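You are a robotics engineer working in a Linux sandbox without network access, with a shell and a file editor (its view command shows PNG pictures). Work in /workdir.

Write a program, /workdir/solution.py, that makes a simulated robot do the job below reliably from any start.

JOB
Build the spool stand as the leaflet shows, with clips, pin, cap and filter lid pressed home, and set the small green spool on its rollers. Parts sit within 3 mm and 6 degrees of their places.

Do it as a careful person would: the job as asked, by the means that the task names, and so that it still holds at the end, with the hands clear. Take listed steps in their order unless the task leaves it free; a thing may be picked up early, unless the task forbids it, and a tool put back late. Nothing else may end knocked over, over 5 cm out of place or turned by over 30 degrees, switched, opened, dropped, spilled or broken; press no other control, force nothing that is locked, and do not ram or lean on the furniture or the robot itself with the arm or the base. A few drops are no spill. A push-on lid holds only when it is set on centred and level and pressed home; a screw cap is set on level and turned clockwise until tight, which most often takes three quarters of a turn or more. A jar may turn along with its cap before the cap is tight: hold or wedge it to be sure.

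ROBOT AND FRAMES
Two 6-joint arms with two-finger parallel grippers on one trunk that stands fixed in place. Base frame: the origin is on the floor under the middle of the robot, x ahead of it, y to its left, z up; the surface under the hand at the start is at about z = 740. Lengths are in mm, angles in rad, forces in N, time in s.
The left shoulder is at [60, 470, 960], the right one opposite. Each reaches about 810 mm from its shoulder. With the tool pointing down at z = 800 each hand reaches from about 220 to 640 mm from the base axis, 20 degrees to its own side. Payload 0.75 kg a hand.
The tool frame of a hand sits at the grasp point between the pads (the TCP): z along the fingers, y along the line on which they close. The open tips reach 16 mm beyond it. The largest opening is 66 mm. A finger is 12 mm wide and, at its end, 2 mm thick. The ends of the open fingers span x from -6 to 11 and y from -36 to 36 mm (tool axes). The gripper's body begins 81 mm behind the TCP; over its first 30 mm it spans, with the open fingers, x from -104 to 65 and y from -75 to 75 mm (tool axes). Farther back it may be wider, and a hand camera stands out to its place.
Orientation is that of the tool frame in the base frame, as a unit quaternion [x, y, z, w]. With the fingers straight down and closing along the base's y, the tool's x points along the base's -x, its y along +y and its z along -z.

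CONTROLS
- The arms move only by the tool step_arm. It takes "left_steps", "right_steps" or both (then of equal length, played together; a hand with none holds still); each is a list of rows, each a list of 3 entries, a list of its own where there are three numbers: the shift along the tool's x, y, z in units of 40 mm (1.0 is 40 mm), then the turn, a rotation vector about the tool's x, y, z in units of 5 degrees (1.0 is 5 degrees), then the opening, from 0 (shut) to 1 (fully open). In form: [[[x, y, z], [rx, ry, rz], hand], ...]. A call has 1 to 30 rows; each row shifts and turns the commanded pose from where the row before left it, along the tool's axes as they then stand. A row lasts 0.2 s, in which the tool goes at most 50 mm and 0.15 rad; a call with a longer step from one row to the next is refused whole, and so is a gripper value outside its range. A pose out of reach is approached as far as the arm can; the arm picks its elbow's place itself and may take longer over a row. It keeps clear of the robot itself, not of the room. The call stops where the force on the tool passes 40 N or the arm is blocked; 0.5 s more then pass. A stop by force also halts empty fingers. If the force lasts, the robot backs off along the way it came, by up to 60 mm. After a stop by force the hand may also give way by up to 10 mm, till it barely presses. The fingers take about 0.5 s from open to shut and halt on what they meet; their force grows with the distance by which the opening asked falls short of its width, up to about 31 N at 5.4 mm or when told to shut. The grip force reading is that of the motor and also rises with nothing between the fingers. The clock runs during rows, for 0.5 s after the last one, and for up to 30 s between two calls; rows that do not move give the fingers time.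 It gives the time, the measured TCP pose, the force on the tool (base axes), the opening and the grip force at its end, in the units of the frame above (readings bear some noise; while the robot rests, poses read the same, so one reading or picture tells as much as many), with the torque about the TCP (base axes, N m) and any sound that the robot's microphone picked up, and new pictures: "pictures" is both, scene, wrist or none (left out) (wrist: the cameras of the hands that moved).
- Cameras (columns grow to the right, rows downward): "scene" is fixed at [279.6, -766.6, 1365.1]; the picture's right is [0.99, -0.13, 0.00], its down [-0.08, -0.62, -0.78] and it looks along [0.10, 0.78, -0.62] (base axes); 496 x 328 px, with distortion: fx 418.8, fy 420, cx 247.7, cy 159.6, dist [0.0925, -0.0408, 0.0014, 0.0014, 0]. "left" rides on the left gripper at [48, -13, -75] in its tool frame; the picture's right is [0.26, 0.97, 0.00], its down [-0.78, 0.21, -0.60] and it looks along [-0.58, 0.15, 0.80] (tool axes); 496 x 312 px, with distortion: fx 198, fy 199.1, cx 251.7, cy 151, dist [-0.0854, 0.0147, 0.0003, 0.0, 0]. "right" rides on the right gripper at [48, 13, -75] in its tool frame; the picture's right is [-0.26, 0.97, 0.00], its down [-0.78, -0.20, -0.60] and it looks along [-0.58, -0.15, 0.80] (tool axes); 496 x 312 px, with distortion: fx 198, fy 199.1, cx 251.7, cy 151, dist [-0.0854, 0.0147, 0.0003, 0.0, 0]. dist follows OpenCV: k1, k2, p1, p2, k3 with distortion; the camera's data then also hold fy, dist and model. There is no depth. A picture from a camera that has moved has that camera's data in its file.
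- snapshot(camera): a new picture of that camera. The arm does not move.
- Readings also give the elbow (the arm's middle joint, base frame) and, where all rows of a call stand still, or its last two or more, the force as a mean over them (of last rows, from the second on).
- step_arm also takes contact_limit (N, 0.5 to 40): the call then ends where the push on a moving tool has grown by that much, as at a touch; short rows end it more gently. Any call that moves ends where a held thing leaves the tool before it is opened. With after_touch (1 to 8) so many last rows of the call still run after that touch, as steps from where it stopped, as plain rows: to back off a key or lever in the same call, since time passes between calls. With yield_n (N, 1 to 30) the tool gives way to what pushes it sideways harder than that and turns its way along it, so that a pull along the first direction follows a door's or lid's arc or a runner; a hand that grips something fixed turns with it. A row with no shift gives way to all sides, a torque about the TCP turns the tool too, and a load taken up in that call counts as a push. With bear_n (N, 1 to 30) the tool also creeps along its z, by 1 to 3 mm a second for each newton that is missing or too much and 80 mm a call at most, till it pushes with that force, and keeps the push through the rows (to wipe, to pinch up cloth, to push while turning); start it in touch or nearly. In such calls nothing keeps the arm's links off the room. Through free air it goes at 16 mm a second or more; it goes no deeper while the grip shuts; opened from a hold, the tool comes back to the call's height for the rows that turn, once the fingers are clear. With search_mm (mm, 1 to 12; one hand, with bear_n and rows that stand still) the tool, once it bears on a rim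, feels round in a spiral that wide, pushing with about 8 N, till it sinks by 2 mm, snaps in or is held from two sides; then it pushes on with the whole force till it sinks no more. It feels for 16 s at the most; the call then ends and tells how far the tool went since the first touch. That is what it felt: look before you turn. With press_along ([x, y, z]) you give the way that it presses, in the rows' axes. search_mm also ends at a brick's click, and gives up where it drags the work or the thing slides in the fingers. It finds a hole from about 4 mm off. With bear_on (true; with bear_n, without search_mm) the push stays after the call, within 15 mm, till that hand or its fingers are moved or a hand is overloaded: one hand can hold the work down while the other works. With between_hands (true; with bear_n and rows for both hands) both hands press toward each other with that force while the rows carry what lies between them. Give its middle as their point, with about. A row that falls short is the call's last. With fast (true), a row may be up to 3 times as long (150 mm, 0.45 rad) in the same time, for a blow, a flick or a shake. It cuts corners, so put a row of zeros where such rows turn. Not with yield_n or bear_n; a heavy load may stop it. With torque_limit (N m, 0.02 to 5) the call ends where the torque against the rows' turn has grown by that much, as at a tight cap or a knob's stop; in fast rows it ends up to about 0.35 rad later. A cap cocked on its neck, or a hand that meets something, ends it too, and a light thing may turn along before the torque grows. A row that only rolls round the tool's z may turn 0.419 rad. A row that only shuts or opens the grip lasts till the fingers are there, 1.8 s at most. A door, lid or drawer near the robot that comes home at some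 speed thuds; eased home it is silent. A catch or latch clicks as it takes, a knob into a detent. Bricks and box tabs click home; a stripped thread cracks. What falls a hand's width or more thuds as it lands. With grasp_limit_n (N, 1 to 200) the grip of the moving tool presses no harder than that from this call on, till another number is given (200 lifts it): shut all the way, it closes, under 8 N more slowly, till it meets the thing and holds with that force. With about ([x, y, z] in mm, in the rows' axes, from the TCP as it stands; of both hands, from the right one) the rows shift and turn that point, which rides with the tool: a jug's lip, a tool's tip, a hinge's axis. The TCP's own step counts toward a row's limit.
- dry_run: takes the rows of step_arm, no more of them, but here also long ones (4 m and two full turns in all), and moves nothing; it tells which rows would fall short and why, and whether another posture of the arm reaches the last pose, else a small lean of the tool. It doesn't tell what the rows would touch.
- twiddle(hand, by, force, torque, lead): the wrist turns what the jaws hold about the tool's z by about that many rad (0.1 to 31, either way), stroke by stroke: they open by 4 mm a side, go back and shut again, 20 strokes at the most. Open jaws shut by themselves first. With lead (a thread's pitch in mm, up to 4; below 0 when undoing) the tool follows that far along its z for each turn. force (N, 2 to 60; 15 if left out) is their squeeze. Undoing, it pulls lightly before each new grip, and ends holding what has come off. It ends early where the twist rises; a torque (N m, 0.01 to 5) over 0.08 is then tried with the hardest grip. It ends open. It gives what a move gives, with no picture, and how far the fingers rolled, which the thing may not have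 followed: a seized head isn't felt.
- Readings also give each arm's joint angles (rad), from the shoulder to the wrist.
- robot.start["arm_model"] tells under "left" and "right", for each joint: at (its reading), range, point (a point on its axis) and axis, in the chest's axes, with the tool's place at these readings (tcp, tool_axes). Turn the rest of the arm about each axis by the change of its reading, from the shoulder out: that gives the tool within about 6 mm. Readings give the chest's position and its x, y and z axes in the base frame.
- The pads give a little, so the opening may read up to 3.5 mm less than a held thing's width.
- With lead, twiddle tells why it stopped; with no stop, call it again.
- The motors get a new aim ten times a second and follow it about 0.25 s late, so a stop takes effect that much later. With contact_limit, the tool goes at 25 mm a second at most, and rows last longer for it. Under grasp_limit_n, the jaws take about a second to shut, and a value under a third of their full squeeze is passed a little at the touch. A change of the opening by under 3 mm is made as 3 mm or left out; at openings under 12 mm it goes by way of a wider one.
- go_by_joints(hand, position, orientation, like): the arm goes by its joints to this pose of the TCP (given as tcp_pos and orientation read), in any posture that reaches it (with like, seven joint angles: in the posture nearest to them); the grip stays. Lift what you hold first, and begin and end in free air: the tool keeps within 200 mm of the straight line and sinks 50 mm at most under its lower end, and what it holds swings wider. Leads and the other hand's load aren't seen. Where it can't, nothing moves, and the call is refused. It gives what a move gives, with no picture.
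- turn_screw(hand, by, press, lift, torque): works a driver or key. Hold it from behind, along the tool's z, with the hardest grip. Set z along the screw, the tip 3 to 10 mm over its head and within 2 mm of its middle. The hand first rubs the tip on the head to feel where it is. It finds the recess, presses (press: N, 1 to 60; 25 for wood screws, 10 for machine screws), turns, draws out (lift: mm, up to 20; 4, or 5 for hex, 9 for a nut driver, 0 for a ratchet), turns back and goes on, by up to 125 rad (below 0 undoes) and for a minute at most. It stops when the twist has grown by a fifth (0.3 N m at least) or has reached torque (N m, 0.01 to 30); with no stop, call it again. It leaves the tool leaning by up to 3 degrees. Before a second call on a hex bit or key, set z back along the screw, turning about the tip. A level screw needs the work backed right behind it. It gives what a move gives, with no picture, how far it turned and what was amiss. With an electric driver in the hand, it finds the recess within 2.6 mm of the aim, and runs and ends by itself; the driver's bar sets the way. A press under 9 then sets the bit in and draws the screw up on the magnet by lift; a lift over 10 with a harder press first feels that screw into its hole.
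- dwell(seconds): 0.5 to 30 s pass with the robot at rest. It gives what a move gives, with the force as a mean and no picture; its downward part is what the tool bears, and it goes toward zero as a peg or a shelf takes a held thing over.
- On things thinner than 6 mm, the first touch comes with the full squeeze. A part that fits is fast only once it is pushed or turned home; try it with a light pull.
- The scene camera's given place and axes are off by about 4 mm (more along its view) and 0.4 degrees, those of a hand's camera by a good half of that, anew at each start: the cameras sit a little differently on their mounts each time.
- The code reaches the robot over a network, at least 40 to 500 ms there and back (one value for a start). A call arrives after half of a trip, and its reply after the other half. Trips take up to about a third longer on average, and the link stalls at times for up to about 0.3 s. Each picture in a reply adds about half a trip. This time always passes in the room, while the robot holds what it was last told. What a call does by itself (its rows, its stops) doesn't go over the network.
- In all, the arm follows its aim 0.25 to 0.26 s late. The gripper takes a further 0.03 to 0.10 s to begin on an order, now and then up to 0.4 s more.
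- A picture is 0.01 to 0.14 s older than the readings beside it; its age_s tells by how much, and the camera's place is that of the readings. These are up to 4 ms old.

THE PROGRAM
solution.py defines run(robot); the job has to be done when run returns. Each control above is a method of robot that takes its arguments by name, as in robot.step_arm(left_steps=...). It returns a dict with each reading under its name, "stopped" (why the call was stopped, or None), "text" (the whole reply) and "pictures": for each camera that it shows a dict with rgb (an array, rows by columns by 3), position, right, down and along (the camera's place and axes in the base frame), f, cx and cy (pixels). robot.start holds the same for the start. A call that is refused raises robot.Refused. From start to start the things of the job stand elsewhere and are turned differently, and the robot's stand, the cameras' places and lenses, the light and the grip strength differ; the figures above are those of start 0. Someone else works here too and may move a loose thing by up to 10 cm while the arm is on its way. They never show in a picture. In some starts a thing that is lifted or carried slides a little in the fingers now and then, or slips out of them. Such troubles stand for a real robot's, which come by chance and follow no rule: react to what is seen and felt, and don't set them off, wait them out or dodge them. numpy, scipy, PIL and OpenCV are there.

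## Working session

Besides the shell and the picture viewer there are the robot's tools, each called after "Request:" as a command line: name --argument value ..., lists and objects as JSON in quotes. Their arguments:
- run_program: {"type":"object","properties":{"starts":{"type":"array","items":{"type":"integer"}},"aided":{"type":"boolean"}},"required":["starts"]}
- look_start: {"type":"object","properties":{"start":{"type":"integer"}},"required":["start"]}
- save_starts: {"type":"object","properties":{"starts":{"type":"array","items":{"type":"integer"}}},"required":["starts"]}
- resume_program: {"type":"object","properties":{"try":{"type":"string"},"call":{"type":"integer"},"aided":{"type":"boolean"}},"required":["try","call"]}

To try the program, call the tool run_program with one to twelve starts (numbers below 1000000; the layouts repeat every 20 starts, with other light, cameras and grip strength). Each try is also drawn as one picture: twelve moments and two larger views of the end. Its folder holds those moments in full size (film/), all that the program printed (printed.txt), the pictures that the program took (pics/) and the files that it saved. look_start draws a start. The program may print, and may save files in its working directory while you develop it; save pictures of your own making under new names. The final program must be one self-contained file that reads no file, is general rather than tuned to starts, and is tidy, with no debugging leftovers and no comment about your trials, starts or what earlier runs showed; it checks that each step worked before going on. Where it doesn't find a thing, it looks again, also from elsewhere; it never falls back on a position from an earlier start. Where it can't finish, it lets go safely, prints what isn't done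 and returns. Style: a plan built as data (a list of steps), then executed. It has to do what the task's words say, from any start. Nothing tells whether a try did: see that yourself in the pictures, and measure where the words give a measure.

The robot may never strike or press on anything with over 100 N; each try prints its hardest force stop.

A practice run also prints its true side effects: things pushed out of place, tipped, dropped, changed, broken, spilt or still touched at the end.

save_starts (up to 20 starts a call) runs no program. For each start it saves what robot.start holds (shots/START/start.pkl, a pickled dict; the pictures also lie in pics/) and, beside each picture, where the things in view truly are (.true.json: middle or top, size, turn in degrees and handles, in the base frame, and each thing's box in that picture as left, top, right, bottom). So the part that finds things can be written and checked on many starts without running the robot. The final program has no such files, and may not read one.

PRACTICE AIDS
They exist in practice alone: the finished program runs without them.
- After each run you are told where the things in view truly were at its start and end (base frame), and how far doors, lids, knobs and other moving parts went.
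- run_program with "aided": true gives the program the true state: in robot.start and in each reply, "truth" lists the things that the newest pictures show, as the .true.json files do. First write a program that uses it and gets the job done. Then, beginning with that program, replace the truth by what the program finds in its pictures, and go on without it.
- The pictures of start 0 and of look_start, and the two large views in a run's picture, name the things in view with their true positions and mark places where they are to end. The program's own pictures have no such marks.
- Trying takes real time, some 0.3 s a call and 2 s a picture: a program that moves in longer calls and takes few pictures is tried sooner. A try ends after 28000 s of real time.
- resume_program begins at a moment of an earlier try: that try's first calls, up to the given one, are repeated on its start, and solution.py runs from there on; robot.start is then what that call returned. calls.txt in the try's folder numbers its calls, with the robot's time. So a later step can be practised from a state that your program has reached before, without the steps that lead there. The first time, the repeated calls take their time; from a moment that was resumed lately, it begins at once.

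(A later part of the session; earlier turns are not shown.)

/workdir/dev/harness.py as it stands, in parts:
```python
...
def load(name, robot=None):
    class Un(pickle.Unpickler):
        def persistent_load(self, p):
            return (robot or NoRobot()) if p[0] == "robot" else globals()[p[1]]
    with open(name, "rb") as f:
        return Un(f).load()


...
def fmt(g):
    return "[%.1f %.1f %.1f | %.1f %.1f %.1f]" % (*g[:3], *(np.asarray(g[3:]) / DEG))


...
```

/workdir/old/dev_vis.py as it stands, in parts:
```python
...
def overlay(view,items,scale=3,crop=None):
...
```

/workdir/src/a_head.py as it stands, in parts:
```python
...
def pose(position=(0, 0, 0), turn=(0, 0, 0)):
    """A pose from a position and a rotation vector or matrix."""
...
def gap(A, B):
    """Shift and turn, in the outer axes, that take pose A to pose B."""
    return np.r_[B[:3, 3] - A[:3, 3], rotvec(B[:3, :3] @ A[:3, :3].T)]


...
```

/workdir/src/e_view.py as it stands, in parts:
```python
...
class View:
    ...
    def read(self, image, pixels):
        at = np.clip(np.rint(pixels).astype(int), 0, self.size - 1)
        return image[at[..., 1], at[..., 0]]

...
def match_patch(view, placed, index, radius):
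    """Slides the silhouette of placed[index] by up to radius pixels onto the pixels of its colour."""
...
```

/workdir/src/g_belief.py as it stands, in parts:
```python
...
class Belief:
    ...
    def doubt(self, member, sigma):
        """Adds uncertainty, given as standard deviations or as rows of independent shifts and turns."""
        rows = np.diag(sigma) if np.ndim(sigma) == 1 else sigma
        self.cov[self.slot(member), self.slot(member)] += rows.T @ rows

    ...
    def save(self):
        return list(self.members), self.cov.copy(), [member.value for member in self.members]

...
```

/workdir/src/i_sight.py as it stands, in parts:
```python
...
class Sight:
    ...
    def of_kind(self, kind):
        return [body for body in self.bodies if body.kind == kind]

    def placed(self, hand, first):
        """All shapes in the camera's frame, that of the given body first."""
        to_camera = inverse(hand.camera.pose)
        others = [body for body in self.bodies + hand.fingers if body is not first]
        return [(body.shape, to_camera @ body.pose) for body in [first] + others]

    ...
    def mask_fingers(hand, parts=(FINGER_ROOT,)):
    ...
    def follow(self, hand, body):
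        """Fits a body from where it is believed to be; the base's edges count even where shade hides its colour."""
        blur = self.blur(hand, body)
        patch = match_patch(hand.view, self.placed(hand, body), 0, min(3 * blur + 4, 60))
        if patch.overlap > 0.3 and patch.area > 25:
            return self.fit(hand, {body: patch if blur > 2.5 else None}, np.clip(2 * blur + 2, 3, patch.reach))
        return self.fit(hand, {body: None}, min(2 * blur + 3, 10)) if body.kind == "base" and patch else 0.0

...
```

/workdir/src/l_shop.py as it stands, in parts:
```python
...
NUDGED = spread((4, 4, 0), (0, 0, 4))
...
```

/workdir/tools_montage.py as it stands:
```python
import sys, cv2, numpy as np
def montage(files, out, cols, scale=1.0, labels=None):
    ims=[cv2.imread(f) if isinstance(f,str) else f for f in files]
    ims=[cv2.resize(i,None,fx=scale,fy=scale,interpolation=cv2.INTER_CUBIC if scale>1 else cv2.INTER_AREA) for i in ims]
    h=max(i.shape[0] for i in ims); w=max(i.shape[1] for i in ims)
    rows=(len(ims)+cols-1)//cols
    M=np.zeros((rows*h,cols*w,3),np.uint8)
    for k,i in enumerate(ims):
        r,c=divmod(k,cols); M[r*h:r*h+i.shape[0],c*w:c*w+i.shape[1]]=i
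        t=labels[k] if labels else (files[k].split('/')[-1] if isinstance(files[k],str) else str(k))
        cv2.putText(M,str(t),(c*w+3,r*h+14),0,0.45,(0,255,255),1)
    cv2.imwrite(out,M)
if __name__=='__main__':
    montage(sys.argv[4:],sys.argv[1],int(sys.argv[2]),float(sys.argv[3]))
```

```bash
cd /workdir; cat src/m_fit.py src/z_main.py dev/harness.py; cat tmp/sum.py tmp/crop.py tmp/t8.py dev_vis.py
```

```text
# ---------------------------------------------------------------- fitting one part

PLAY = spread((0.4, 0.3, 0.3), (1.5, 0.3, 0.3))
ASIDE = [(0.0, 0.0)] * 3 + [(1 + k / 20) * np.array([np.cos(2.4 * k), np.sin(2.4 * k)]) * (k % 4 > 0) for k in range(1, 22)]


class Fitting:
    """One attempt at one step: a part is chosen, fetched, put in its place, and checked."""

    def __init__(self, shop, step):
        self.shop, self.sight, self.belief = shop, shop.sight, shop.belief
        self.step, self.part = step, step.part
        self.hand = self.body = self.grip = self.hold = self.seat = self.origin = None
        self.unseen, self.aside, self.slant = 0, (0, 0), step.slant

    def run(self, candidates):
        self.choose(candidates)
        self.approach()
        try:
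            self.pick()
            self.bring()
            self.insert()
        except (Trouble, self.hand.robot.Refused):
            self.put_back()
            raise
        self.let_go(self.shop.base)
        self.look_after()
        if self.step.tamp and not self.hand.snapped:
            self.tamp()
        self.check()

    def hindrance(self, hand, T, opening, body, spare=JOINT_SPARE):
        """A price for working in this pose, rising as the hand nears things or the ends of its reach."""
        if not (within_reach(hand.side, T, spare) and within_reach(hand.side, raised(T, 30), spare)):
            return np.inf
        q, room = joints_for(hand.side, T), self.shop.clearance(hand, T, opening, body)
        back = carry(T, GRIPPER_BODY) @ (1, 0, -0.3) + 0.3 * TABLE_Z
        return (max(0, 12 - room) ** 2 / 2 + 25 * max(0, 0.9 - q[2]) + 1.5 * abs(q[5])
                + max(0, back.max() - 590) / 5)

    def ways(self, hand, body, grip):
        """Each way for a hand to take a body to its place in this grip, with its price first."""
        prices, seats = {}, self.part.seats(self.step.place)
        for held, price in grip.holds():
            price += self.hindrance(hand, body.pose @ held, grip.opening, body)
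            for seat, more in seats if np.isfinite(price) else []:
                T = self.shop.base.pose @ seat @ held
                key = tuple(np.round(T.ravel(), 2))
                if key not in prices:
                    prices[key] = self.hindrance(hand, T, grip.width + 8, body)
                if np.isfinite(prices[key]):
                    yield price + more + prices[key], hand, body, grip, held, seat

    def choose(self, candidates):
        candidates = [body for body in candidates if body.carrier is self.shop.base] or candidates
        ways = [way for hand in self.shop.hands.values() for body in candidates for grip in self.part.grips
                for way in self.ways(hand, body, grip)]
        if not ways:
            raise Trouble("no hand reaches both the part and its place")
        price, self.hand, self.body, self.grip, self.hold, self.seat = min(ways, key=lambda way: way[0])
        log('==', self.step.name, self.hand.side, 'price %.0f lean %.0f/%.0f' % (price, np.arccos(-self.hold[2, 2]) / DEG, np.arccos(-(self.seat @ self.hold)[2, 2]) / DEG) + '*' * (self.grip is not self.part.grips[0]))  # dev
        self.shop.use(self.hand.side)

    def approach(self):
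        """Goes over the part and makes sure from close by that it is there as believed."""
        hand, body, expected = self.hand, self.body, self.body.pose
        hand.grip, T = self.grip.opening, expected @ self.hold
        self.shop.travel(hand, lifted(hand.side, T, T[2, 3] + 50), T[2, 3] + 50, look=True)
        seen = self.sight.track(hand, body, NUDGED)
        if not seen or body.kind == "clip":
            seen |= body.carrier is None and self.sight.relocate(hand, body)
        off = gap(expected, body.pose)
        log('hover', seen, '%.2f' % self.sight.worth, fmt(off)); shot(self.shop, hand, body.kind + '_hover', True)  # dev
        if not seen:
            self.shop.forget(body)
        if not seen or np.linalg.norm(off[:2]) > 15 or (body.kind in SYMMETRY and abs(off[5]) > 15 * DEG):
            raise Trouble("the part is not as it was")
        if body.kind not in SYMMETRY:
            self.hold = spin(Z, -off[5]) @ self.hold
            self.seat = self.seat @ spin(Z, off[5])

    def pick(self):
        hand, body = self.hand, self.body
        hand.go(raised(body.pose @ self.hold, 25), body.pose @ self.hold, speed=80, look=True)
        seen = self.sight.track(hand, body, NUDGED)
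        log('around', seen, '%.2f' % self.sight.worth, fmt(gap(hand.pose, body.pose @ self.hold))); shot(self.shop, hand, body.kind + '_around', True)  # dev
        hand.settle(body.pose @ self.hold, 1.3)
        hand.set_grip(0, look=True)
        self.belief.doubt(body, spread((1.0, 1.0, 0.2), (0.7, 0.7, 1.5)))
        seen = self.sight.track(hand, body, NUDGED)
        log('shut', hand.opening, hand.squeeze, seen, '%.2f' % self.sight.worth, fmt(gap(hand.pose, body.pose @ self.hold))); shot(self.shop, hand, body.kind + '_shut', True)  # dev
        self.expect_held()
        self.origin, body.kind = (body.kind, body.pose), self.part.kind
        self.belief.hand_over(body, hand)
        self.belief.doubt(body, spread(0.3, 1.0))
        hand.go(raised(hand.pose, 30), speed=80, free=False)
        self.expect_held()

    def expect_held(self):
        if not self.grip.fills(self.hand):
            raise Trouble("the part is not in the fingers")

    def place(self):
        """The part's place in the room, as the part that it rides on stands now."""
        base, guide = self.shop.base, self.guide()
        if guide is None:
            return base.pose @ self.seat
        return shift(*(guide.pose @ inverse(self.shop.seats[guide]) @ self.seat)[:3, 3]) @ pose(
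            turn=(base.pose @ self.seat)[:3, :3])

    def guide(self):
        guides = [body for body in self.shop.seats if body.kind == self.step.rides_on]
        return min(guides, key=lambda body: np.linalg.norm((body.value - self.seat)[:3, 3]), default=None)

    def goal(self, height, along=0.0, slant=0.0):
        """The tool's pose with the part this high above its place; a slant lowers the end that lies along."""
        return shift(*self.aside, height) @ self.place() @ shift(along) @ spin(Y, slant * DEG) @ inverse(self.body.value)

    def entry(self, height):
        """The goal on the way in, on which a slanted part keeps its low corner clear of the seat's end."""
        return self.goal(height, -0.8 * self.slant, self.slant)

    def height(self):
        return self.body.position[2] - self.place()[2, 3]

    def sight_seat(self):
        """Tracks the base and the guide in the newest picture."""
        self.expect_held()
        self.belief.doubt(self.shop.base, spread((0.2, 0.2, 0), (0, 0, 0.1)))
        seen = self.sight.track(self.hand, self.shop.base, NUDGED)
        worths = [self.sight.worth * seen]  # dev
        if self.guide() is not None:
            self.belief.doubt(self.guide(), PLAY / 2)
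            seen = self.sight.track(self.hand, self.guide())
            worths += [self.sight.worth * seen]  # dev
        log('seat', ' '.join('%.2f' % w for w in worths), fmt(gap(self.place(), self.body.pose))); shot(self.shop, self.hand, self.body.kind + '_seat', True)  # dev

    def sight_load(self):
        """Tracks the held part in the newest picture; a part that stays out of sight needs a new grip."""
        self.belief.doubt(self.body, spread((0.1, 0.03, 0.05), (0.1, 0.3, 0.1)))
        self.unseen = 0 if self.sight.track_load(self.hand, self.body) else self.unseen + 1
        log('load %.2f' % self.sight.worth, fmt(gap(inverse(self.hold), self.body.value))); shot(self.shop, self.hand, self.body.kind + '_load', True)  # dev
        if self.unseen > 4 or self.shop.clearance(self.hand, self.goal(self.step.end), self.grip.width, self.body) < 0:
            raise Trouble("the part has shifted in the fingers")

    def above(self):
        return lifted(self.hand.side, self.goal(0), self.goal(self.step.mouth + 32)[2, 3])

    def carry_over(self):
        """Takes the part over its seat, turned another way if it is held so that the planned one has become hard."""
        def price(seat):
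            T = self.shop.base.pose @ seat @ inverse(self.body.value)
            return self.hindrance(self.hand, T, self.grip.width + 8, self.body, 0.6 * JOINT_SPARE)

        seat, _ = min([(self.seat, -30)] + self.part.seats(self.step.place), key=lambda way: price(way[0]) + way[1])
        if price(seat) > 250:
            raise Trouble("the place cannot be reached with the part held like this")
        if seat is not self.seat: log('reseat %.0f -> %.0f' % (price(self.seat), price(seat)))  # dev
        self.seat = seat
        self.shop.use(self.hand.side)
        self.shop.travel(self.hand, self.above(), self.above()[2, 3], look=True)
        self.expect_held()

    def bring(self):
        """Carries the part over its seat, and follows the base if that has been moved meanwhile."""
        self.carry_over()
        if not self.shop.see_base(self.hand):
            self.carry_over()

    def aim(self):
        """From over the seat: looks at the seat and the part, and moves on until the part hangs right."""
        for _ in range(3):
            self.sight_seat()
            self.sight_load()
            off = gap(self.hand.pose, self.above())
            if np.linalg.norm(off[:2]) < 15 and np.linalg.norm(off[3:]) < 8 * DEG:
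                return
            self.carry_over()

    def insert(self):
        """Puts the part home, backing off and aiming anew whenever it catches on the way."""
        step = self.step
        for self.aside in ASIDE:
            if self.enter() and self.lower() and (not step.press or self.press() or step.tamp):
                return
            self.back_off()
            self.slant *= -1
        raise Trouble("the part does not go home")

    def back_off(self):
        hand = self.hand
        hand.go(self.entry(self.step.mouth + 7), self.above(), speed=80, look=not hand.adrift, free=not hand.adrift)
        if hand.adrift:
            hand.resync()
            hand.go(self.above(), look=True)

    def sink(self, goal, height, gate):
        """Sends the part down to a height, and pushes if it stops just short of the gate; tells whether it passed that."""
        for push, short in ((0, np.inf), (5, 2.5)):
            if 0 < self.height() - gate < short and not self.hand.snapped:
                self.hand.go(goal(self.height() - 2.5 if push else height), speed=30, push=push, free=False)
                log('try', '%.1f' % gate, fmt(gap(self.place(), self.body.pose)), self.hand.force, notes(self.hand))  # dev
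                self.expect_held()
        return self.hand.snapped or self.height() < gate

    def enter(self):
        """Lowers the part past the mouth of its seat; a slanted one slides to the seat's end to get its other corner in."""
        def at_end(height):
            return self.goal(height, 0.5 * self.slant, self.slant)

        hand, step = self.hand, self.step
        self.aim()
        hand.go(self.entry(step.mouth + 7), speed=60, look=True)
        self.sight_seat()
        gate = max(step.mouth - 3.5, step.tight + 2)
        if step.seek:
            return self.seek(gate)
        entered = self.sink(self.entry, step.mouth - 5.5, gate)
        if entered and self.slant:
            hand.go(at_end(step.mouth - 6), speed=15, free=False)
            return self.sink(at_end, step.mouth - 12, step.mouth - 9)
        return entered

    def seek(self, gate):
        """Sets the part on the mouth of its seat and, unless it drops in at once, feels round for the way in."""
        self.hand.go(self.goal(self.step.mouth - 4), speed=30, free=False)
        log('try', '%.1f' % gate, fmt(gap(self.place(), self.body.pose)), self.hand.force, notes(self.hand))  # dev
        if self.height() > gate:
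            self.hand.feel_round(self.step.seek)
            log('search', '%.1f' % gate, fmt(gap(self.place(), self.body.pose)), self.hand.force, notes(self.hand))  # dev
        self.expect_held()
        return self.hand.snapped or self.height() < gate

    def lower(self):
        """Takes the part down in stages to where it rests, gets tight or is let go; tells whether it got there."""
        stages = np.linspace(self.height(), self.step.end, int(max(self.height() - self.step.end, 0) / 10) + 2)[1:]
        return all(self.sink(self.goal, height - 1.5, height + 2.5) for height in stages)

    def bear_down(self, goal, height, force):
        """Pushes harder and harder, till a snap is heard or the fingers slide past; tells whether it snapped."""
        for push in np.arange(8, force + 1, 6):
            if not self.hand.snapped and height() > -4:
                self.hand.go(goal(max(height() - 2.5, -1.5)), speed=30, push=push, free=False)
                log('press', push, fmt(gap(goal(0), self.hand.pose)), self.hand.force, notes(self.hand))  # dev
        return self.hand.snapped

    def press(self):
        self.bear_down(self.goal, self.height, self.step.press)
        self.expect_held()
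        return self.hand.snapped

    def tamp(self):
        """Presses a part that stands loose in its seat home with the shut finger tips, as upright as they can."""
        def goal(height, lean):
            tips = hold(spot + height * Z, heading(hand.pose) + np.pi, lean)
            return tips @ shift(np.clip(-35 * lean, -3, 3))

        hand, top = self.hand, self.body.shape.high[2] * Z
        spot = np.r_[carry(self.body.pose, top)[:2], carry(self.place(), top)[2]]
        leans = [lean * DEG for lean in range(0, 46, 3) if within_reach(hand.side, goal(0, lean * DEG))]
        if not leans or self.unseen or self.body.pose[2, 2] < np.cos(7 * DEG):
            raise Trouble("the part does not stand upright in its seat")
        over = partial(goal, lean=leans[0])
        hand.go(over(35), speed=80, free=not hand.adrift)
        hand.set_grip(0)
        hand.resync()
        hand.settle(over(self.step.tight + 7), 1.2)
        hand.go(over(self.step.tight - 2), speed=30, free=False)
        log('tamp', fmt(gap(over(0), hand.pose)))  # dev
        self.bear_down(over, lambda: gap(over(0), hand.pose)[2], self.step.tamp)
        hand.go(over(15), speed=60, free=False)
        hand.grip = self.grip.opening
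        hand.go(over(35), speed=60, look=True)
        self.look_after()

    def let_go(self, carrier):
        hand = self.hand
        if self.body.carrier is hand:
            self.belief.hand_over(self.body, carrier)
        hand.go(hand.pose, free=False)
        hand.set_grip(self.grip.width + 12)
        hand.go(raised(hand.pose, 45), speed=80, look=True, free=False)

    def put_back(self):
        """Takes a part that is still in the fingers back to where it came from."""
        hand, body = self.hand, self.body
        lost = not self.grip.fills(hand)
        if body.carrier is hand and not lost:
            body.kind, place = self.origin
            self.shop.use(hand.side)
            self.shop.travel(hand, raised(place @ inverse(body.value), 25), 900.0)
            hand.go(place @ inverse(body.value), speed=30, free=False)
        self.let_go(None)
        if lost:
            self.shop.forget(body)

    def look_after(self):
        """Tracks the part that has been left in its seat."""
        hand, body = self.hand, self.body
        self.sight.track(hand, self.shop.base, NUDGED)
        height = 0 if hand.snapped else self.step.tight
        body.correct(np.r_[0, 0, height - self.height(), 0, 0, 0])
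        self.unseen = int(not self.sight.track_seated(hand, body, inverse(self.shop.base.pose) @ self.place(), height))
        log('left', not self.unseen, '%.2f' % self.sight.worth, fmt(gap(self.seat, body.value)), 'snapped' * hand.snapped); shot(self.shop, hand, body.kind + '_left', True)  # dev

    def check(self):
        """Makes sure that the part sits in its place; from then on it counts as part of the stand."""
        hand, body = self.hand, self.body
        if self.step.press and not hand.snapped:
            raise Trouble("the part has not snapped home")
        if not hand.snapped and not self.unseen and self.height() > 3:
            raise Trouble("the part stands proud of its place")
        self.shop.seats[body] = body.value = self.seat
        self.belief.reset(body, PLAY)


# ---------------------------------------------------------------- the job

ATTEMPTS = 6


def carry_out(shop, step, needed):
    """Does one step of the plan, in several attempts if need be."""
    part, near = step.part, np.array([400.0, 0.6 * shoulder(step.part.side)[1]])
    for attempt in range(1, ATTEMPTS + 1):
        fitting = Fitting(shop, step)
        try:
            shop.find_base(part.side)
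            shop.search(part.side, near, lambda: len(shop.loose(*part.kinds)) >= needed)
            if not shop.loose(*part.kinds):
                raise Trouble("the part is nowhere to be seen")
            return fitting.run(shop.loose(*part.kinds)[:needed])
        except Trouble as trouble:
            print(f"{step.name}, attempt {attempt}: {trouble}")
            if fitting.body is None or attempt == ATTEMPTS:
                raise
            near = fitting.body.position[:2]


def run(robot):
    robot = Tap(robot)  # dev
    shop, undone = Shop(robot), list(PLAN)
    try:
        for side in ("right", "left"):
            shop.look_around(side, SURVEY)
        log(' '.join('%s%s' % (b.kind, b.position[:2]) for b in shop.sight.bodies))  # dev
        shop.position_base()
        while undone:
            dump(shop, 'ck%03d.pkl' % robot.calls)  # dev
            carry_out(shop, undone[0], sum(step.part is undone[0].part for step in undone))
            undone.pop(0)
    except (Trouble, robot.Refused) as trouble:
        print(f"Giving up: {trouble}. Not done: {', '.join(step.name for step in undone)}.")
    else:
        print("The spool stand is built and the spool is on its rollers.")
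    for hand in shop.hands.values():
        shop.park(hand)
    finish(shop)  # dev


# ================================================================ DEV HARNESS
import io, pickle, time, traceback, os
np.set_printoptions(suppress=True, precision=1, linewidth=170)


TAPS = []
REPLIES = []


class Tap:
    def __init__(self, robot, calls=0):
        self._robot, self.calls, self.pics, self.last = robot, calls, 0, robot.start
        TAPS[:] = [self]

    def __getattr__(self, name):
        f = getattr(self._robot, name)
        if name not in ("step_arm", "dwell", "go_by_joints", "snapshot", "dry_run", "twiddle"):
            return f

        def call(*a, **k):
            self.calls += 1
            r = f(*a, **k)
            self.last = r
            REPLIES.append((self.calls, name, k, r))
            self.pics += len(r.get("pictures") or {})
            return r
        return call


class Pk(pickle.Pickler):
    def persistent_id(self, o):
        if isinstance(o, Tap) or type(o).__name__ == 'NoRobot':
            return ("robot", "")
        if isinstance(o, type) and globals().get(o.__name__) is o and o.__module__ == __name__:
            return ("cls", o.__name__)
        return None


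class NoRobot:
    calls = 0


def dump(obj, name):
    with open(name, "wb") as f:
        Pk(f, 4).dump(obj)


def load(name, robot=None):
    class Un(pickle.Unpickler):
        def persistent_load(self, p):
            return (robot or NoRobot()) if p[0] == "robot" else globals()[p[1]]
    with open(name, "rb") as f:
        return Un(f).load()


def _view_state(v):
    d = dict(v.__dict__)
    d["light"] = np.float16(d["light"])
    return d


def _view_restore(v, d):
    v.__dict__.update(d)
    v.light = np.float32(v.light)


View.__getstate__, View.__setstate__ = _view_state, _view_restore
Hand.__getstate__ = lambda h: {**h.__dict__, "reply": {k: v for k, v in h.reply.items() if k != "pictures"}}


def draw(hand, sightings, scale=2, hidden=True):
    v = hand.view
    im = (np.clip(v.light, 0, 1) ** (1 / 2.4) * 255).astype(np.uint8)[..., ::-1].copy()
    im = cv2.resize(im, None, fx=scale, fy=scale, interpolation=cv2.INTER_CUBIC)
    for b, e in sightings:
        T = inverse(hand.camera.pose) @ b.pose
        px = v.project(carry(T, e.points))
        good = (np.abs(e.misses(v, T)[0]) < 1) & (e.strength > 0.1) if e.strength is not None else np.ones(len(px), bool)
        for p, g in zip(px, good):
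            cv2.circle(im, tuple(int(a) for a in np.rint(((p + 0.5) * scale - 0.5) * 8)), 6, (0, 255, 0) if g else (0, 0, 255), -1, cv2.LINE_AA, 3)
    return im[::-1, ::-1].copy()


def overlay(sight, hand, scale=2, bodies=None):
    out = []
    sight.mask_fingers(hand)
    for b in (sight.bodies if bodies is None else bodies):
        placed = sight.placed(hand, b)
        if carry(placed[0][1], b.shape.middle)[2] > 10:
            e = visible_edges(hand.view, placed, 0)
            if len(e.points) > 1:
                e.search(hand.view, placed[0][1], 2)
                out.append((b, e))
    return draw(hand, out, scale)


def shot(shop, hand, tag, state=False):
    if hand.view is None:
        return
    name = "v%04d_%s" % (hand.robot.calls, tag)
    cv2.imwrite(name + ".jpg", overlay(shop.sight, hand), [cv2.IMWRITE_JPEG_QUALITY, 88])
    if state:
        shots, shop.ground.shots = shop.ground.shots, []
        dump(shop, name + ".pkl")
        shop.ground.shots = shots


def fmt(g):
    return "[%.1f %.1f %.1f | %.1f %.1f %.1f]" % (*g[:3], *(np.asarray(g[3:]) / DEG))


def raw(hand, tag):
    cv2.imwrite("r%04d_%s.png" % (hand.robot.calls, tag), hand.reply["pictures"][hand.side]["rgb"][::-1, ::-1, 2::-1])


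def resume(robot, path):
    robot = Tap(robot, int(''.join(c for c in os.path.basename(path) if c.isdigit())[:4]))
    return robot, load('/workdir/runs/' + path, robot)


def notes(hand):
    return ' / '.join(l for l in hand.reply['text'].split('\n') if not l.startswith(('left_', 'right_', 'chest', 'time_s')) and 'joints allow' not in l and 'picture' not in l and 'stops so far' not in l)


LOG = []
_send = Hand.send


def _logged_send(self, commands, look=False, **options):
    ok = _send(self, commands, look, **options)
    r = self.reply
    LOG.append(dict(call=self.robot.calls, side=self.side, command=self.command, reading=self.reading, force=self.force, pose=self.pose,
                    torque=np.array(r[self.side + "_torque"]), notes=notes(self), options=options, t=r["time_s"], ok=ok, last=commands[-1]))
    return ok


Hand.send = _logged_send


def save_log():
    pickle.dump(LOG, open('log.pkl', 'wb'))
    pickle.dump([TAPS[0]._robot.start] + REPLIES, open('replies.pkl', 'wb'))


def log(*a):
    print('%3d' % (TAPS[0].calls if TAPS else 0), *a)


def finish(shop):
    save_log()
    for side in ('right', 'left'):
        pass
    print('.' + '\n' * 2500)
import sys,glob,re
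for d in sorted(glob.glob(f'/workdir/runs/{sys.argv[1]}*/')):
    L=[l.rstrip() for l in open(d+'printed.txt') if l.strip()]
    print('##',d.split('/')[-2]);cur='';out=[]
    for l in L:
        w=l.split()
        if len(w)<2 or w[1]=='found':continue
        if w[1]=='==': out.append(f"{w[0]}:{w[2]}({w[-5][0]}{w[-3]},{w[-1]})");continue
        if w[1] in('try','tamp','press','search'):
            if out: out[-1]+={'try':'t','tamp':'T','search':'s','press':'p'}[w[1]]
            if 'stopped' in l and w[1]!='search': out.append('\n   !'+l[:200]+'\n  ')
        elif w[1] in ('hover','around','shut'):
            if 'False' in l and out: out[-1]+=w[1][0].upper()
        elif w[1]=='seat':
            if ' 0.00 ' in l.split('[')[0] and out: out[-1]+='?'+''.join('01'[x!='0.00'] for x in l.split('[')[0].split()[2:])
        elif w[1]=='load':
            v=[float(x) for x in re.findall(r'-?[\d.]+',l.split('[')[1])]
            out[-1]+='!' if w[2]=='0.00' else '.'
            if max(abs(v[0]),abs(v[2]))>3.5 or abs(v[4])>6: out[-1]+='<%.0f,%.0f,%.0f>'%(v[0],v[2],v[4])
        elif w[1]=='left':
            if 'False' in l: out[-1]+='L'
        elif w[1] in('aim','slid','route') or w[1:3]==['base','down']: pass
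        elif w[1].startswith('base['): out.append('%d things\n  '%l.count('['))
        else: out.append('\n   !'+l[:150]+'\n  ')
    print('  ',re.sub(r'\n\s*\n','\n',' '.join(out)))
exec(open('/workdir/dev_vis.py').read())
# crop.py kind half cols files...
kind=sys.argv[1].split(',');half=int(sys.argv[2]);cols=int(sys.argv[3]);k=1320//cols//(2*half) or 1
ims=[]
for f in sys.argv[4:]:
    shop=load(f);h=shop.hands[shop.working]
    bs=[b for b in shop.sight.bodies if b.kind in kind]
    b=min(bs,key=lambda b:np.linalg.norm(b.position-h.position))
    c=h.view.project(carry(inverse(h.camera.pose)@b.pose,b.shape.middle));c=(h.view.size-1-c).astype(int)
    im=overlay(shop.sight,h,k) if not os.environ.get('RAW') else draw(h,[],k)
    im=np.pad(im,((half*k,half*k),(half*k,half*k),(0,0)))[c[1]*k:(c[1]+2*half)*k,c[0]*k:(c[0]+2*half)*k].copy()
    cv2.putText(im,f.split('start')[1][:-4],(4,14),0,0.45,(0,255,255),1);ims.append(im)
while len(ims)%cols: ims.append(ims[0]*0)
cv2.imwrite('/workdir/tmp/m.png',np.vstack([np.hstack(ims[i:i+cols]) for i in range(0,len(ims),cols)]))
exec(open('/workdir/dev_vis.py').read())
ims=[]
for f in sys.argv[1:]:
    shop=load(f);h=shop.hands[shop.working];b=shop.sight.of_kind('pin')[0]
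    seat=flat(PIN_X,0,-14);t=time.time()
    ok=shop.sight.track_seated(h,b,seat)
    up=b.value[:3,2]
    print(f[5:],ok,'%.2f'%shop.sight.worth,b.value[:3,3]-seat[:3,3],'tilt %.1f'%(np.arccos(up[2])/DEG),'top',carry(b.value,40*Z)-seat[:3,3]-40*Z,'%.1fs'%(time.time()-t))
    half,k=40,2
    c=h.view.project(carry(inverse(h.camera.pose)@b.pose,b.shape.middle));c=(h.view.size-1-c).astype(int)
    im=overlay(shop.sight,h,k,[b])
    ims.append(np.pad(im,((half*k,half*k),(half*k,half*k),(0,0)))[c[1]*k:(c[1]+2*half)*k,c[0]*k:(c[0]+2*half)*k].copy())
cols=8
while len(ims)%cols: ims.append(ims[0]*0)
cv2.imwrite('/workdir/tmp/m.png',np.vstack([np.hstack(ims[i:i+cols]) for i in range(0,len(ims),cols)]))
import glob,pickle,sys,time,json
for f in sorted(glob.glob('/workdir/src/[a-y]*.py'))+['/workdir/dev/harness.py']: exec(compile(open(f).read(),f,'exec'))
from tools_montage import montage
np.set_printoptions(suppress=True,precision=2,linewidth=170)
NAMES={'spool stand base':'base','side cheek':'cheek','spool roller':'roller','filter pot':'pot','filter wad':'wad','guide pulley':'pulley','small green spool':'spool','axle clip':'clip','filter lid':'lid','pulley pin':'holder','pin cap':'cap'}
def start_truth(i):
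    T={}
    for c in ['scene','left','right']:
        for t in json.load(open(f'/workdir/shots/{i%20}/pics/000_{c}.true.json'))['things']:
            if t['name'] in NAMES: T[(t['name'],tuple(t['centre']))]=(NAMES[t['name']],flat(*t['centre'][:2],REST_HEIGHT.get(NAMES[t['name']],744),t['yaw']*DEG))
    return list(T.values())
def error_of(b,truth):
    c=[T for k,T in truth if k==b.kind]
    if not c: return np.full(4,np.nan)
    T=min(c,key=lambda T:np.linalg.norm(T[:3,3]-b.position))
    return np.r_[b.position-T[:3,3],wrap(heading(b.pose)-heading(T),SYMMETRY.get(b.kind,1e-3)*DEG)/DEG]
```

```bash
cd /workdir; python3 tmp/sum.py 032 | cut -c1-900 | head -120; ls runs/032_start39 | tail -30 | tr '\n' ' '
```

```text
## 032_start36
   15 things
   31:cheek(l11,10/10).ttt 45:cheek(l3,0/0).<-4,4,-0>ttt 62:roller(l2,0/0).tttt 77:roller(l10,5/11).tttt 92:clip(r21,0/0).ttp 108:clip(r26,0/0).ttppp 125:clip(r21,0/0).ttpp 139:clip(r45,15/15).t?10.?10t.t.ttpp 163:filter(r31,10/10).tt 175:wad(r71,10/10)S..tt 188:lid(r18,10/10).ts 202:pin(r66,15/15).tsppTpp 227:pulley(r72,15/15).ttt 241:cap(r39,15/15).tpp 262:spool(l9,10/10)H 
   !263 forget spool [518.9 342.3 814.1]
   !spool on the rollers, attempt 1: the part is not as it was
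   264:spool(l7,10/10)H 
   !265 forget spool [486.7 333.1 813.7]
   !spool on the rollers, attempt 2: the part is not as it was
   266:spool(l9,10/10) 
   !272 base unseen 0.00
  ?0.?0t 
   !The spool stand is built and the spool is on its rollers.
  
## 032_start37
   16 things
   30:cheek(l2,0/0).tt.tt.ttt 53:cheek(l11,10/10).ttt 67:roller(l3,0/0).tttt 82:roller(l7,0/5).t.tttt 100:clip(r23,0/0).ttpp 115:clip(r30,5/5).tpp 128:clip(r20,0/0).ttpp 144:clip(r21,0/0)A 
   !151 forget clip [ 316.2 -397.6  744.1]
   !clip over an axle, attempt 1: the part is not in the fingers
   154:clip(r21,0/0)A.ttpp 169:filter(r18,0/0).tt 181:wad(r64,0/0).ttt 195:lid(r11,0/0).ts 207:pin(r41,0/0).tsp 225:pulley(r45,0/0).t.ttt 243:cap(r18,0/0).tp 256:spool(l3,0/0) 
   !264 base unseen 0.00
  ?0.?0t 
   !The spool stand is built and the spool is on its rollers.
  
## 032_start38
   16 things
   33:cheek(l2,0/0).t.t.t.tttt 58:cheek(l10,5/5) 
   ! 65 base unseen 0.00
  .?0ttt?0.ttt 81:roller(l3,0/0).tttt 95:roller(l9,0/5).tttttt 111:clip(r20,0/0).ttpp 126:clip(r31,5/5).ttpp 141:clip(r21,0/0).tpp 154:clip(r21,0/0).ttppp 170:filter(r18,0/0).tt 182:wad(r64,0/0).ttt 195:lid(r10,0/0).ts 208:pin(r42,0/0).tsppTp 235:pulley(r48,0/0).t.t.t.tttt 260:cap(r21,0/0).ttpp 276:spool(l4,0/0) 
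   !283 base unseen 0.00
   !302 forget holder [416.  278.9 744. ]
   !304 forget holder [255.2  69.1 744. ]
  ?0.?0 
   !The spool stand is built and the spool is on its rollers.
  
## 032_start39
   16 things
   40:cheek(l3,0/0).ttt 54:cheek(l8,10/10).ttt 70:roller(l2,0/0).tttt 84:roller(l5,0/0).tttt 98:clip(r21,0/0).ttpp 114:clip(r33,5/5).tpp 129:clip(r21,0/0).ttp 142:clip(r56,25/25).t.ttpp 159:filter(r28,5/5).tt 171:wad(r69,10/10).tt 183:lid(r16,10/10).ts 197:pin(r59,10/10).tsp 213:pulley(r65,10/10).t.tttt 232:cap(r34,10/10).tpp 247:spool(l3,0/0)H 
   !249 forget spool [466.6 390.1 814.3]
   !spool on the rollers, attempt 1: the part is not as it was
   !251 forget holder [342.2 345.7 744. ]
   !257 forget holder [345.6 282.5 744. ]
   !264 forget holder [467.7 437.3 744. ]
   !spool on the rollers, attempt 2: the part is nowhere to be seen
   !Giving up: the part is nowhere to be seen. Not done: spool on the rollers.
  
## 032_start40
   16 things
   32:cheek(l3,0/0).ttttt 50:cheek(l8,0/0).ttt 64:roller(l3,0/0).tt.<-0,-2,-10>.<-0,-2,-10>tttt 83:roller(l8,0/5).tttt 99:clip(r23,0/0).ttpp 114:clip(r76,15/15*).tttppp 131:clip(r25,0/0).tpp 
   !clip over an axle, attempt 1: no hand reaches both the part and its place
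   !Giving up: no hand reaches both the part and its place. Not done: clip over an axle, filter pot in its hole, wad in the pot, lid on the pot, pin in it
  
## 032_start41
   16 things
   30:cheek(l4,0/0).ttt.ttt 52:cheek(l8,10/10).ttt 67:roller(l2,0/0).tttt 82:roller(l6,0/0).tttt 97:clip(r22,0/0).t.tt.tpp 118:clip(r23,0/0).ttpp 132:clip(r22,0/0).ttpp 146:clip(r30,0/0).tt.ttpp 167:filter(r24,5/5).tt 182:wad(r67,5/5).ttt 197:lid(r14,5/5).ts 212:pin(r56,10/10).ttpp 228:pulley(r61,5/5).t.ttt 246:cap(r32,10/10)..<-3,1,6>tppTp 271:spool(l3,0/0) 
   !279 base unseen 0.00
  ?0.?0t 
   !The spool stand is built and the spool is on its rollers.
  
## 032_start43
   16 things
   34:cheek(l3,0/0).tt.ttt 53:cheek(l8,0/0).tt.ttt.ttt 80:roller(l2,0/0).tttt 95:roller(l8,0/0).tttt 109:clip(r22,0/0).tpp 124:clip(r66,10/10*).ttpp 138:clip(r22,0/0).tt.ttppp 160:clip(r70,10/10*).ttpp 176:filter(r25,5/5).tt 190:wad(r68,5/5).ttt 203:lid(r14,5/5).ts.<-0,4,-2>ts 224:pin(r52,5/5).tsppTpp 254:pulley(r57,0/0).t. 
   !pulley on the pin, attempt 1: the part has shifted in the fingers
   270:pulley(r59,5/5).t.t.t.t.t.t.tttt 304:cap(r29,10/10).<7,2,-1>t.<7,2,-1>tp 322:spool(l3,0/0).t 
   !The spool stand is built and the spool is on its rollers.
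  
## 032_start44
   16 things
   44:cheek(l3,0/0).ttt 59:cheek(l14,10/10).tt.ttt 78:roller(l2,0/0) 
   ! 86 forget roller [395.8 210.3 793.4]
   !roller in its notches, attempt 1: the part is not in the fingers
   89:roller(l2,0/0).tttt 103:roller(l9,10/11).tttt 118:clip(r28,5/5).t.tppp 137:clip(r34,10/10).ttpppp.ttppp 162:clip(r20,0/0).ttpp 177:clip(r21,0/0).tpp 190:filter(r18,0/0).tt 202:wad(r64,0/0).ttt 215:lid(r10,0/0).ts.tspp 238:pin(r41,0/0).tsppTpp 266:pulley(r46,0/0).tttt 280:cap(r18,0/0).tppTp 300:spool(l9,0/15) 
   !307 base unseen 0.00
  ?0.?0tt 
   !The spool stand is built and the spool is on its rollers.
  
## 032_start46
   16 things
   31:cheek(l6,5/5).tttt 47:cheek(l10,5/5).ttt 63:roller(l2,0/0).ttttt.<-0,-3,-26> 
   ! 77 reseat 59 -> 20
  .<-0,-3,-26>tttt 86:roller(l8,10/10).tttt 101:clip(r21,0/0).tt.ttpp 120:clip(r69,10/10*).tt.ttpp 140:clip(r23,0/0).t.ttpp 158:clip(r80,15/15*).tpppp.tpppp.tpppp 188:filter(r36,15/15).tt 201:wad(r74,15/15)S..<-2,4,-2>ttt 216:lid(r21,15/15).ts 228:pin(r71,20/20).ttpp 244:pulley(r81,25/25).t.t.t.t.t.t.t.t.t.tttt 285:cap(r43,20/20).tpp 300:spool(l6,5/5) 
   !307 base unseen 0.00
  ?0.?0tt?0.?0tt 
   !The spool stand is built and the spool is on its rollers.
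  
## 032_start47
   16 things
   33:cheek(l6,5/5).ttt 47:cheek(l9,10/10).tt.tttt 67:roller(l2,0/0).tttt 81:roller(l7,0/5).ttt.<0,-0,-10>.<0,-0,-10>ttt 101:clip(r22,0/0).ttpp 117:clip(r22,0/0).ttpp 132:clip(r22,0/0).ttt.ttpp 153:clip(r26,0/0).ttpp 169:filter(r20,0/0).tt 182:wad(r65,0/0).tt 195:lid(r12,0/0).ts.<1,-0,8>.<1,-0,8>ts 214:pin(r49,0/0).tspp 
   !pin in its hole, attempt 1: the part does not stand upright in its seat
   232:pin(r54,0/0)H 
   !235 forget pin [477.7 -49.6 755.9]
   !pin in its hole, attempt 2: the part is not as it was
   237:pin(r50,0/0)AS 
   !244 forget holder [ 336.5 -222.8  743.9]
   !pin in its hole, attempt 3: the part is not in the fingers
   244:pin(r50,0/0) 
   !253 forget holder [ 342.  -281.   743.9]
   !pin in its hole, attempt 4: the part is not in the fingers
   253:pin(r50,0/0) 
   !pin in its hole, attempt 5: the part is not as it was
   254:pin(r50,0/0)A 
   !263 forget holder [ 341.8 -334.2  744. ]
   !pin in its hole, attempt 6: the part is not in the fingers
   !Giving up: the part is not in the fingers. Not done: pin in its hole, pulley on the pin, cap on the pin, spool on the rollers.
  
v0267_stock.jpg v0268_stock.jpg v0269_stock.jpg v0270_stock.jpg v0271_stock.jpg v0272_stock.jpg v0273_stock.jpg v0274_stock.jpg v0276_stock.jpg v0277_stock.jpg v0278_stock.jpg v0279_stock.jpg v0280_stock.jpg v0281_stock.jpg v0282_stock.jpg v0283_stock.jpg v0284_stock.jpg v0285_stock.jpg v0286_stock.jpg v0287_stock.jpg v0288_stock.jpg v0289_stock.jpg v0290_stock.jpg v0291_stock.jpg v0292_stock.jpg v0293_stock.jpg v0294_stock.jpg v0295_stock.jpg v0296_stock.jpg v0297_stock.jpg 
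```

```bash
cd /workdir; ls runs/03[02]*/*spool_hover.pkl; cat > tmp/t9.py <<'E'
exec(open('/workdir/dev_vis.py').read())
ims=[]
for f in sys.argv[1:]:
    shop=load(f);h=shop.hands[shop.working];S=shop.sight;b=S.of_kind('spool')[0]
    p0=b.pose.copy()
    S.mask_fingers(h)
    blur=S.blur(h,b)
    patch=match_patch(h.view,S.placed(h,b),0,min(3*blur+4,60))
    saved=shop.belief.save()
    shop.belief.doubt(b,NUDGED)
    a=S.follow(h,b)
    print(f[5:],'blur %.1f overlap %.2f area %d agree %.2f surprise %.1f'%(blur,patch.overlap,patch.area,a,getattr(S,'surprise',-1)),fmt(gap(p0,b.pose)),'cam',h.camera.position-b.position)
    ims.append(overlay(S,h,1,[b]))
cols=3
while len(ims)%cols: ims.append(ims[0]*0)
cv2.imwrite('/workdir/tmp/m.png',np.vstack([np.hstack(ims[i:i+cols]) for i in range(0,len(ims),cols)]))
E
python3 tmp/t9.py runs/032*/*spool_hover.pkl
```

```text
runs/030_start22/v0288_spool_hover.pkl
runs/030_start22/v0290_spool_hover.pkl
runs/030_start29/v0277_spool_hover.pkl
runs/030_start32/v0302_spool_hover.pkl
runs/030_start34/v0291_spool_hover.pkl
runs/030_start34/v0293_spool_hover.pkl
runs/030_start35/v0255_spool_hover.pkl
runs/032_start36/v0263_spool_hover.pkl
runs/032_start36/v0265_spool_hover.pkl
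runs/032_start36/v0267_spool_hover.pkl
runs/032_start37/v0258_spool_hover.pkl
runs/032_start38/v0278_spool_hover.pkl
runs/032_start39/v0249_spool_hover.pkl
runs/032_start41/v0273_spool_hover.pkl
runs/032_start43/v0324_spool_hover.pkl
runs/032_start44/v0302_spool_hover.pkl
runs/032_start46/v0302_spool_hover.pkl
032_start36/v0263_spool_hover.pkl blur 2.2 overlap 0.96 area 10950 agree 0.45 surprise 7.8 [-1.2 1.1 0.4 | 0.0 -0.0 0.2] cam [-25.67  46.17 154.63]
032_start36/v0265_spool_hover.pkl blur 1.7 overlap 0.93 area 11500 agree 0.33 surprise 1.7 [-0.4 -1.5 0.0 | -0.0 0.0 5.0] cam [-57.51  16.6  157.36]
032_start36/v0267_spool_hover.pkl blur 0.5 overlap 0.91 area 11000 agree 0.96 surprise 0.6 [-0.4 -0.3 0.1 | 0.0 0.0 -0.0] cam [-37.24 -43.82 156.61]
032_start37/v0258_spool_hover.pkl blur 0.4 overlap 0.94 area 11775 agree 0.94 surprise 1.1 [-0.1 0.3 0.0 | -0.0 0.0 0.1] cam [-19.56  41.36 162.42]
032_start38/v0278_spool_hover.pkl blur 0.3 overlap 0.93 area 12300 agree 0.98 surprise 0.2 [-0.0 0.1 0.0 | -0.0 0.0 0.0] cam [-15.01  42.23 160.02]
032_start39/v0249_spool_hover.pkl blur 1.4 overlap 0.88 area 10500 agree 0.49 surprise 3.7 [-1.2 2.2 0.2 | 0.0 0.0 -0.1] cam [-11.19  45.61 170.99]
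032_start41/v0273_spool_hover.pkl blur 0.5 overlap 0.95 area 10600 agree 0.95 surprise 0.2 [-0.0 0.0 0.0 | -0.0 0.0 -0.0] cam [-16.38  35.98 170.12]
032_start43/v0324_spool_hover.pkl blur 0.5 overlap 0.90 area 10875 agree 0.92 surprise 1.6 [-0.1 0.0 0.1 | -0.0 0.1 0.0] cam [-15.99  44.07 169.41]
032_start44/v0302_spool_hover.pkl blur 0.4 overlap 0.90 area 12600 agree 0.98 surprise 0.8 [-0.1 0.1 0.0 | 0.0 0.0 0.0] cam [ -8.69  41.52 157.61]
032_start46/v0302_spool_hover.pkl blur 0.5 overlap 0.91 area 11075 agree 0.98 surprise 0.2 [-0.1 0.0 0.0 | -0.0 0.0 -0.0] cam [-11.25  45.27 162.18]
```

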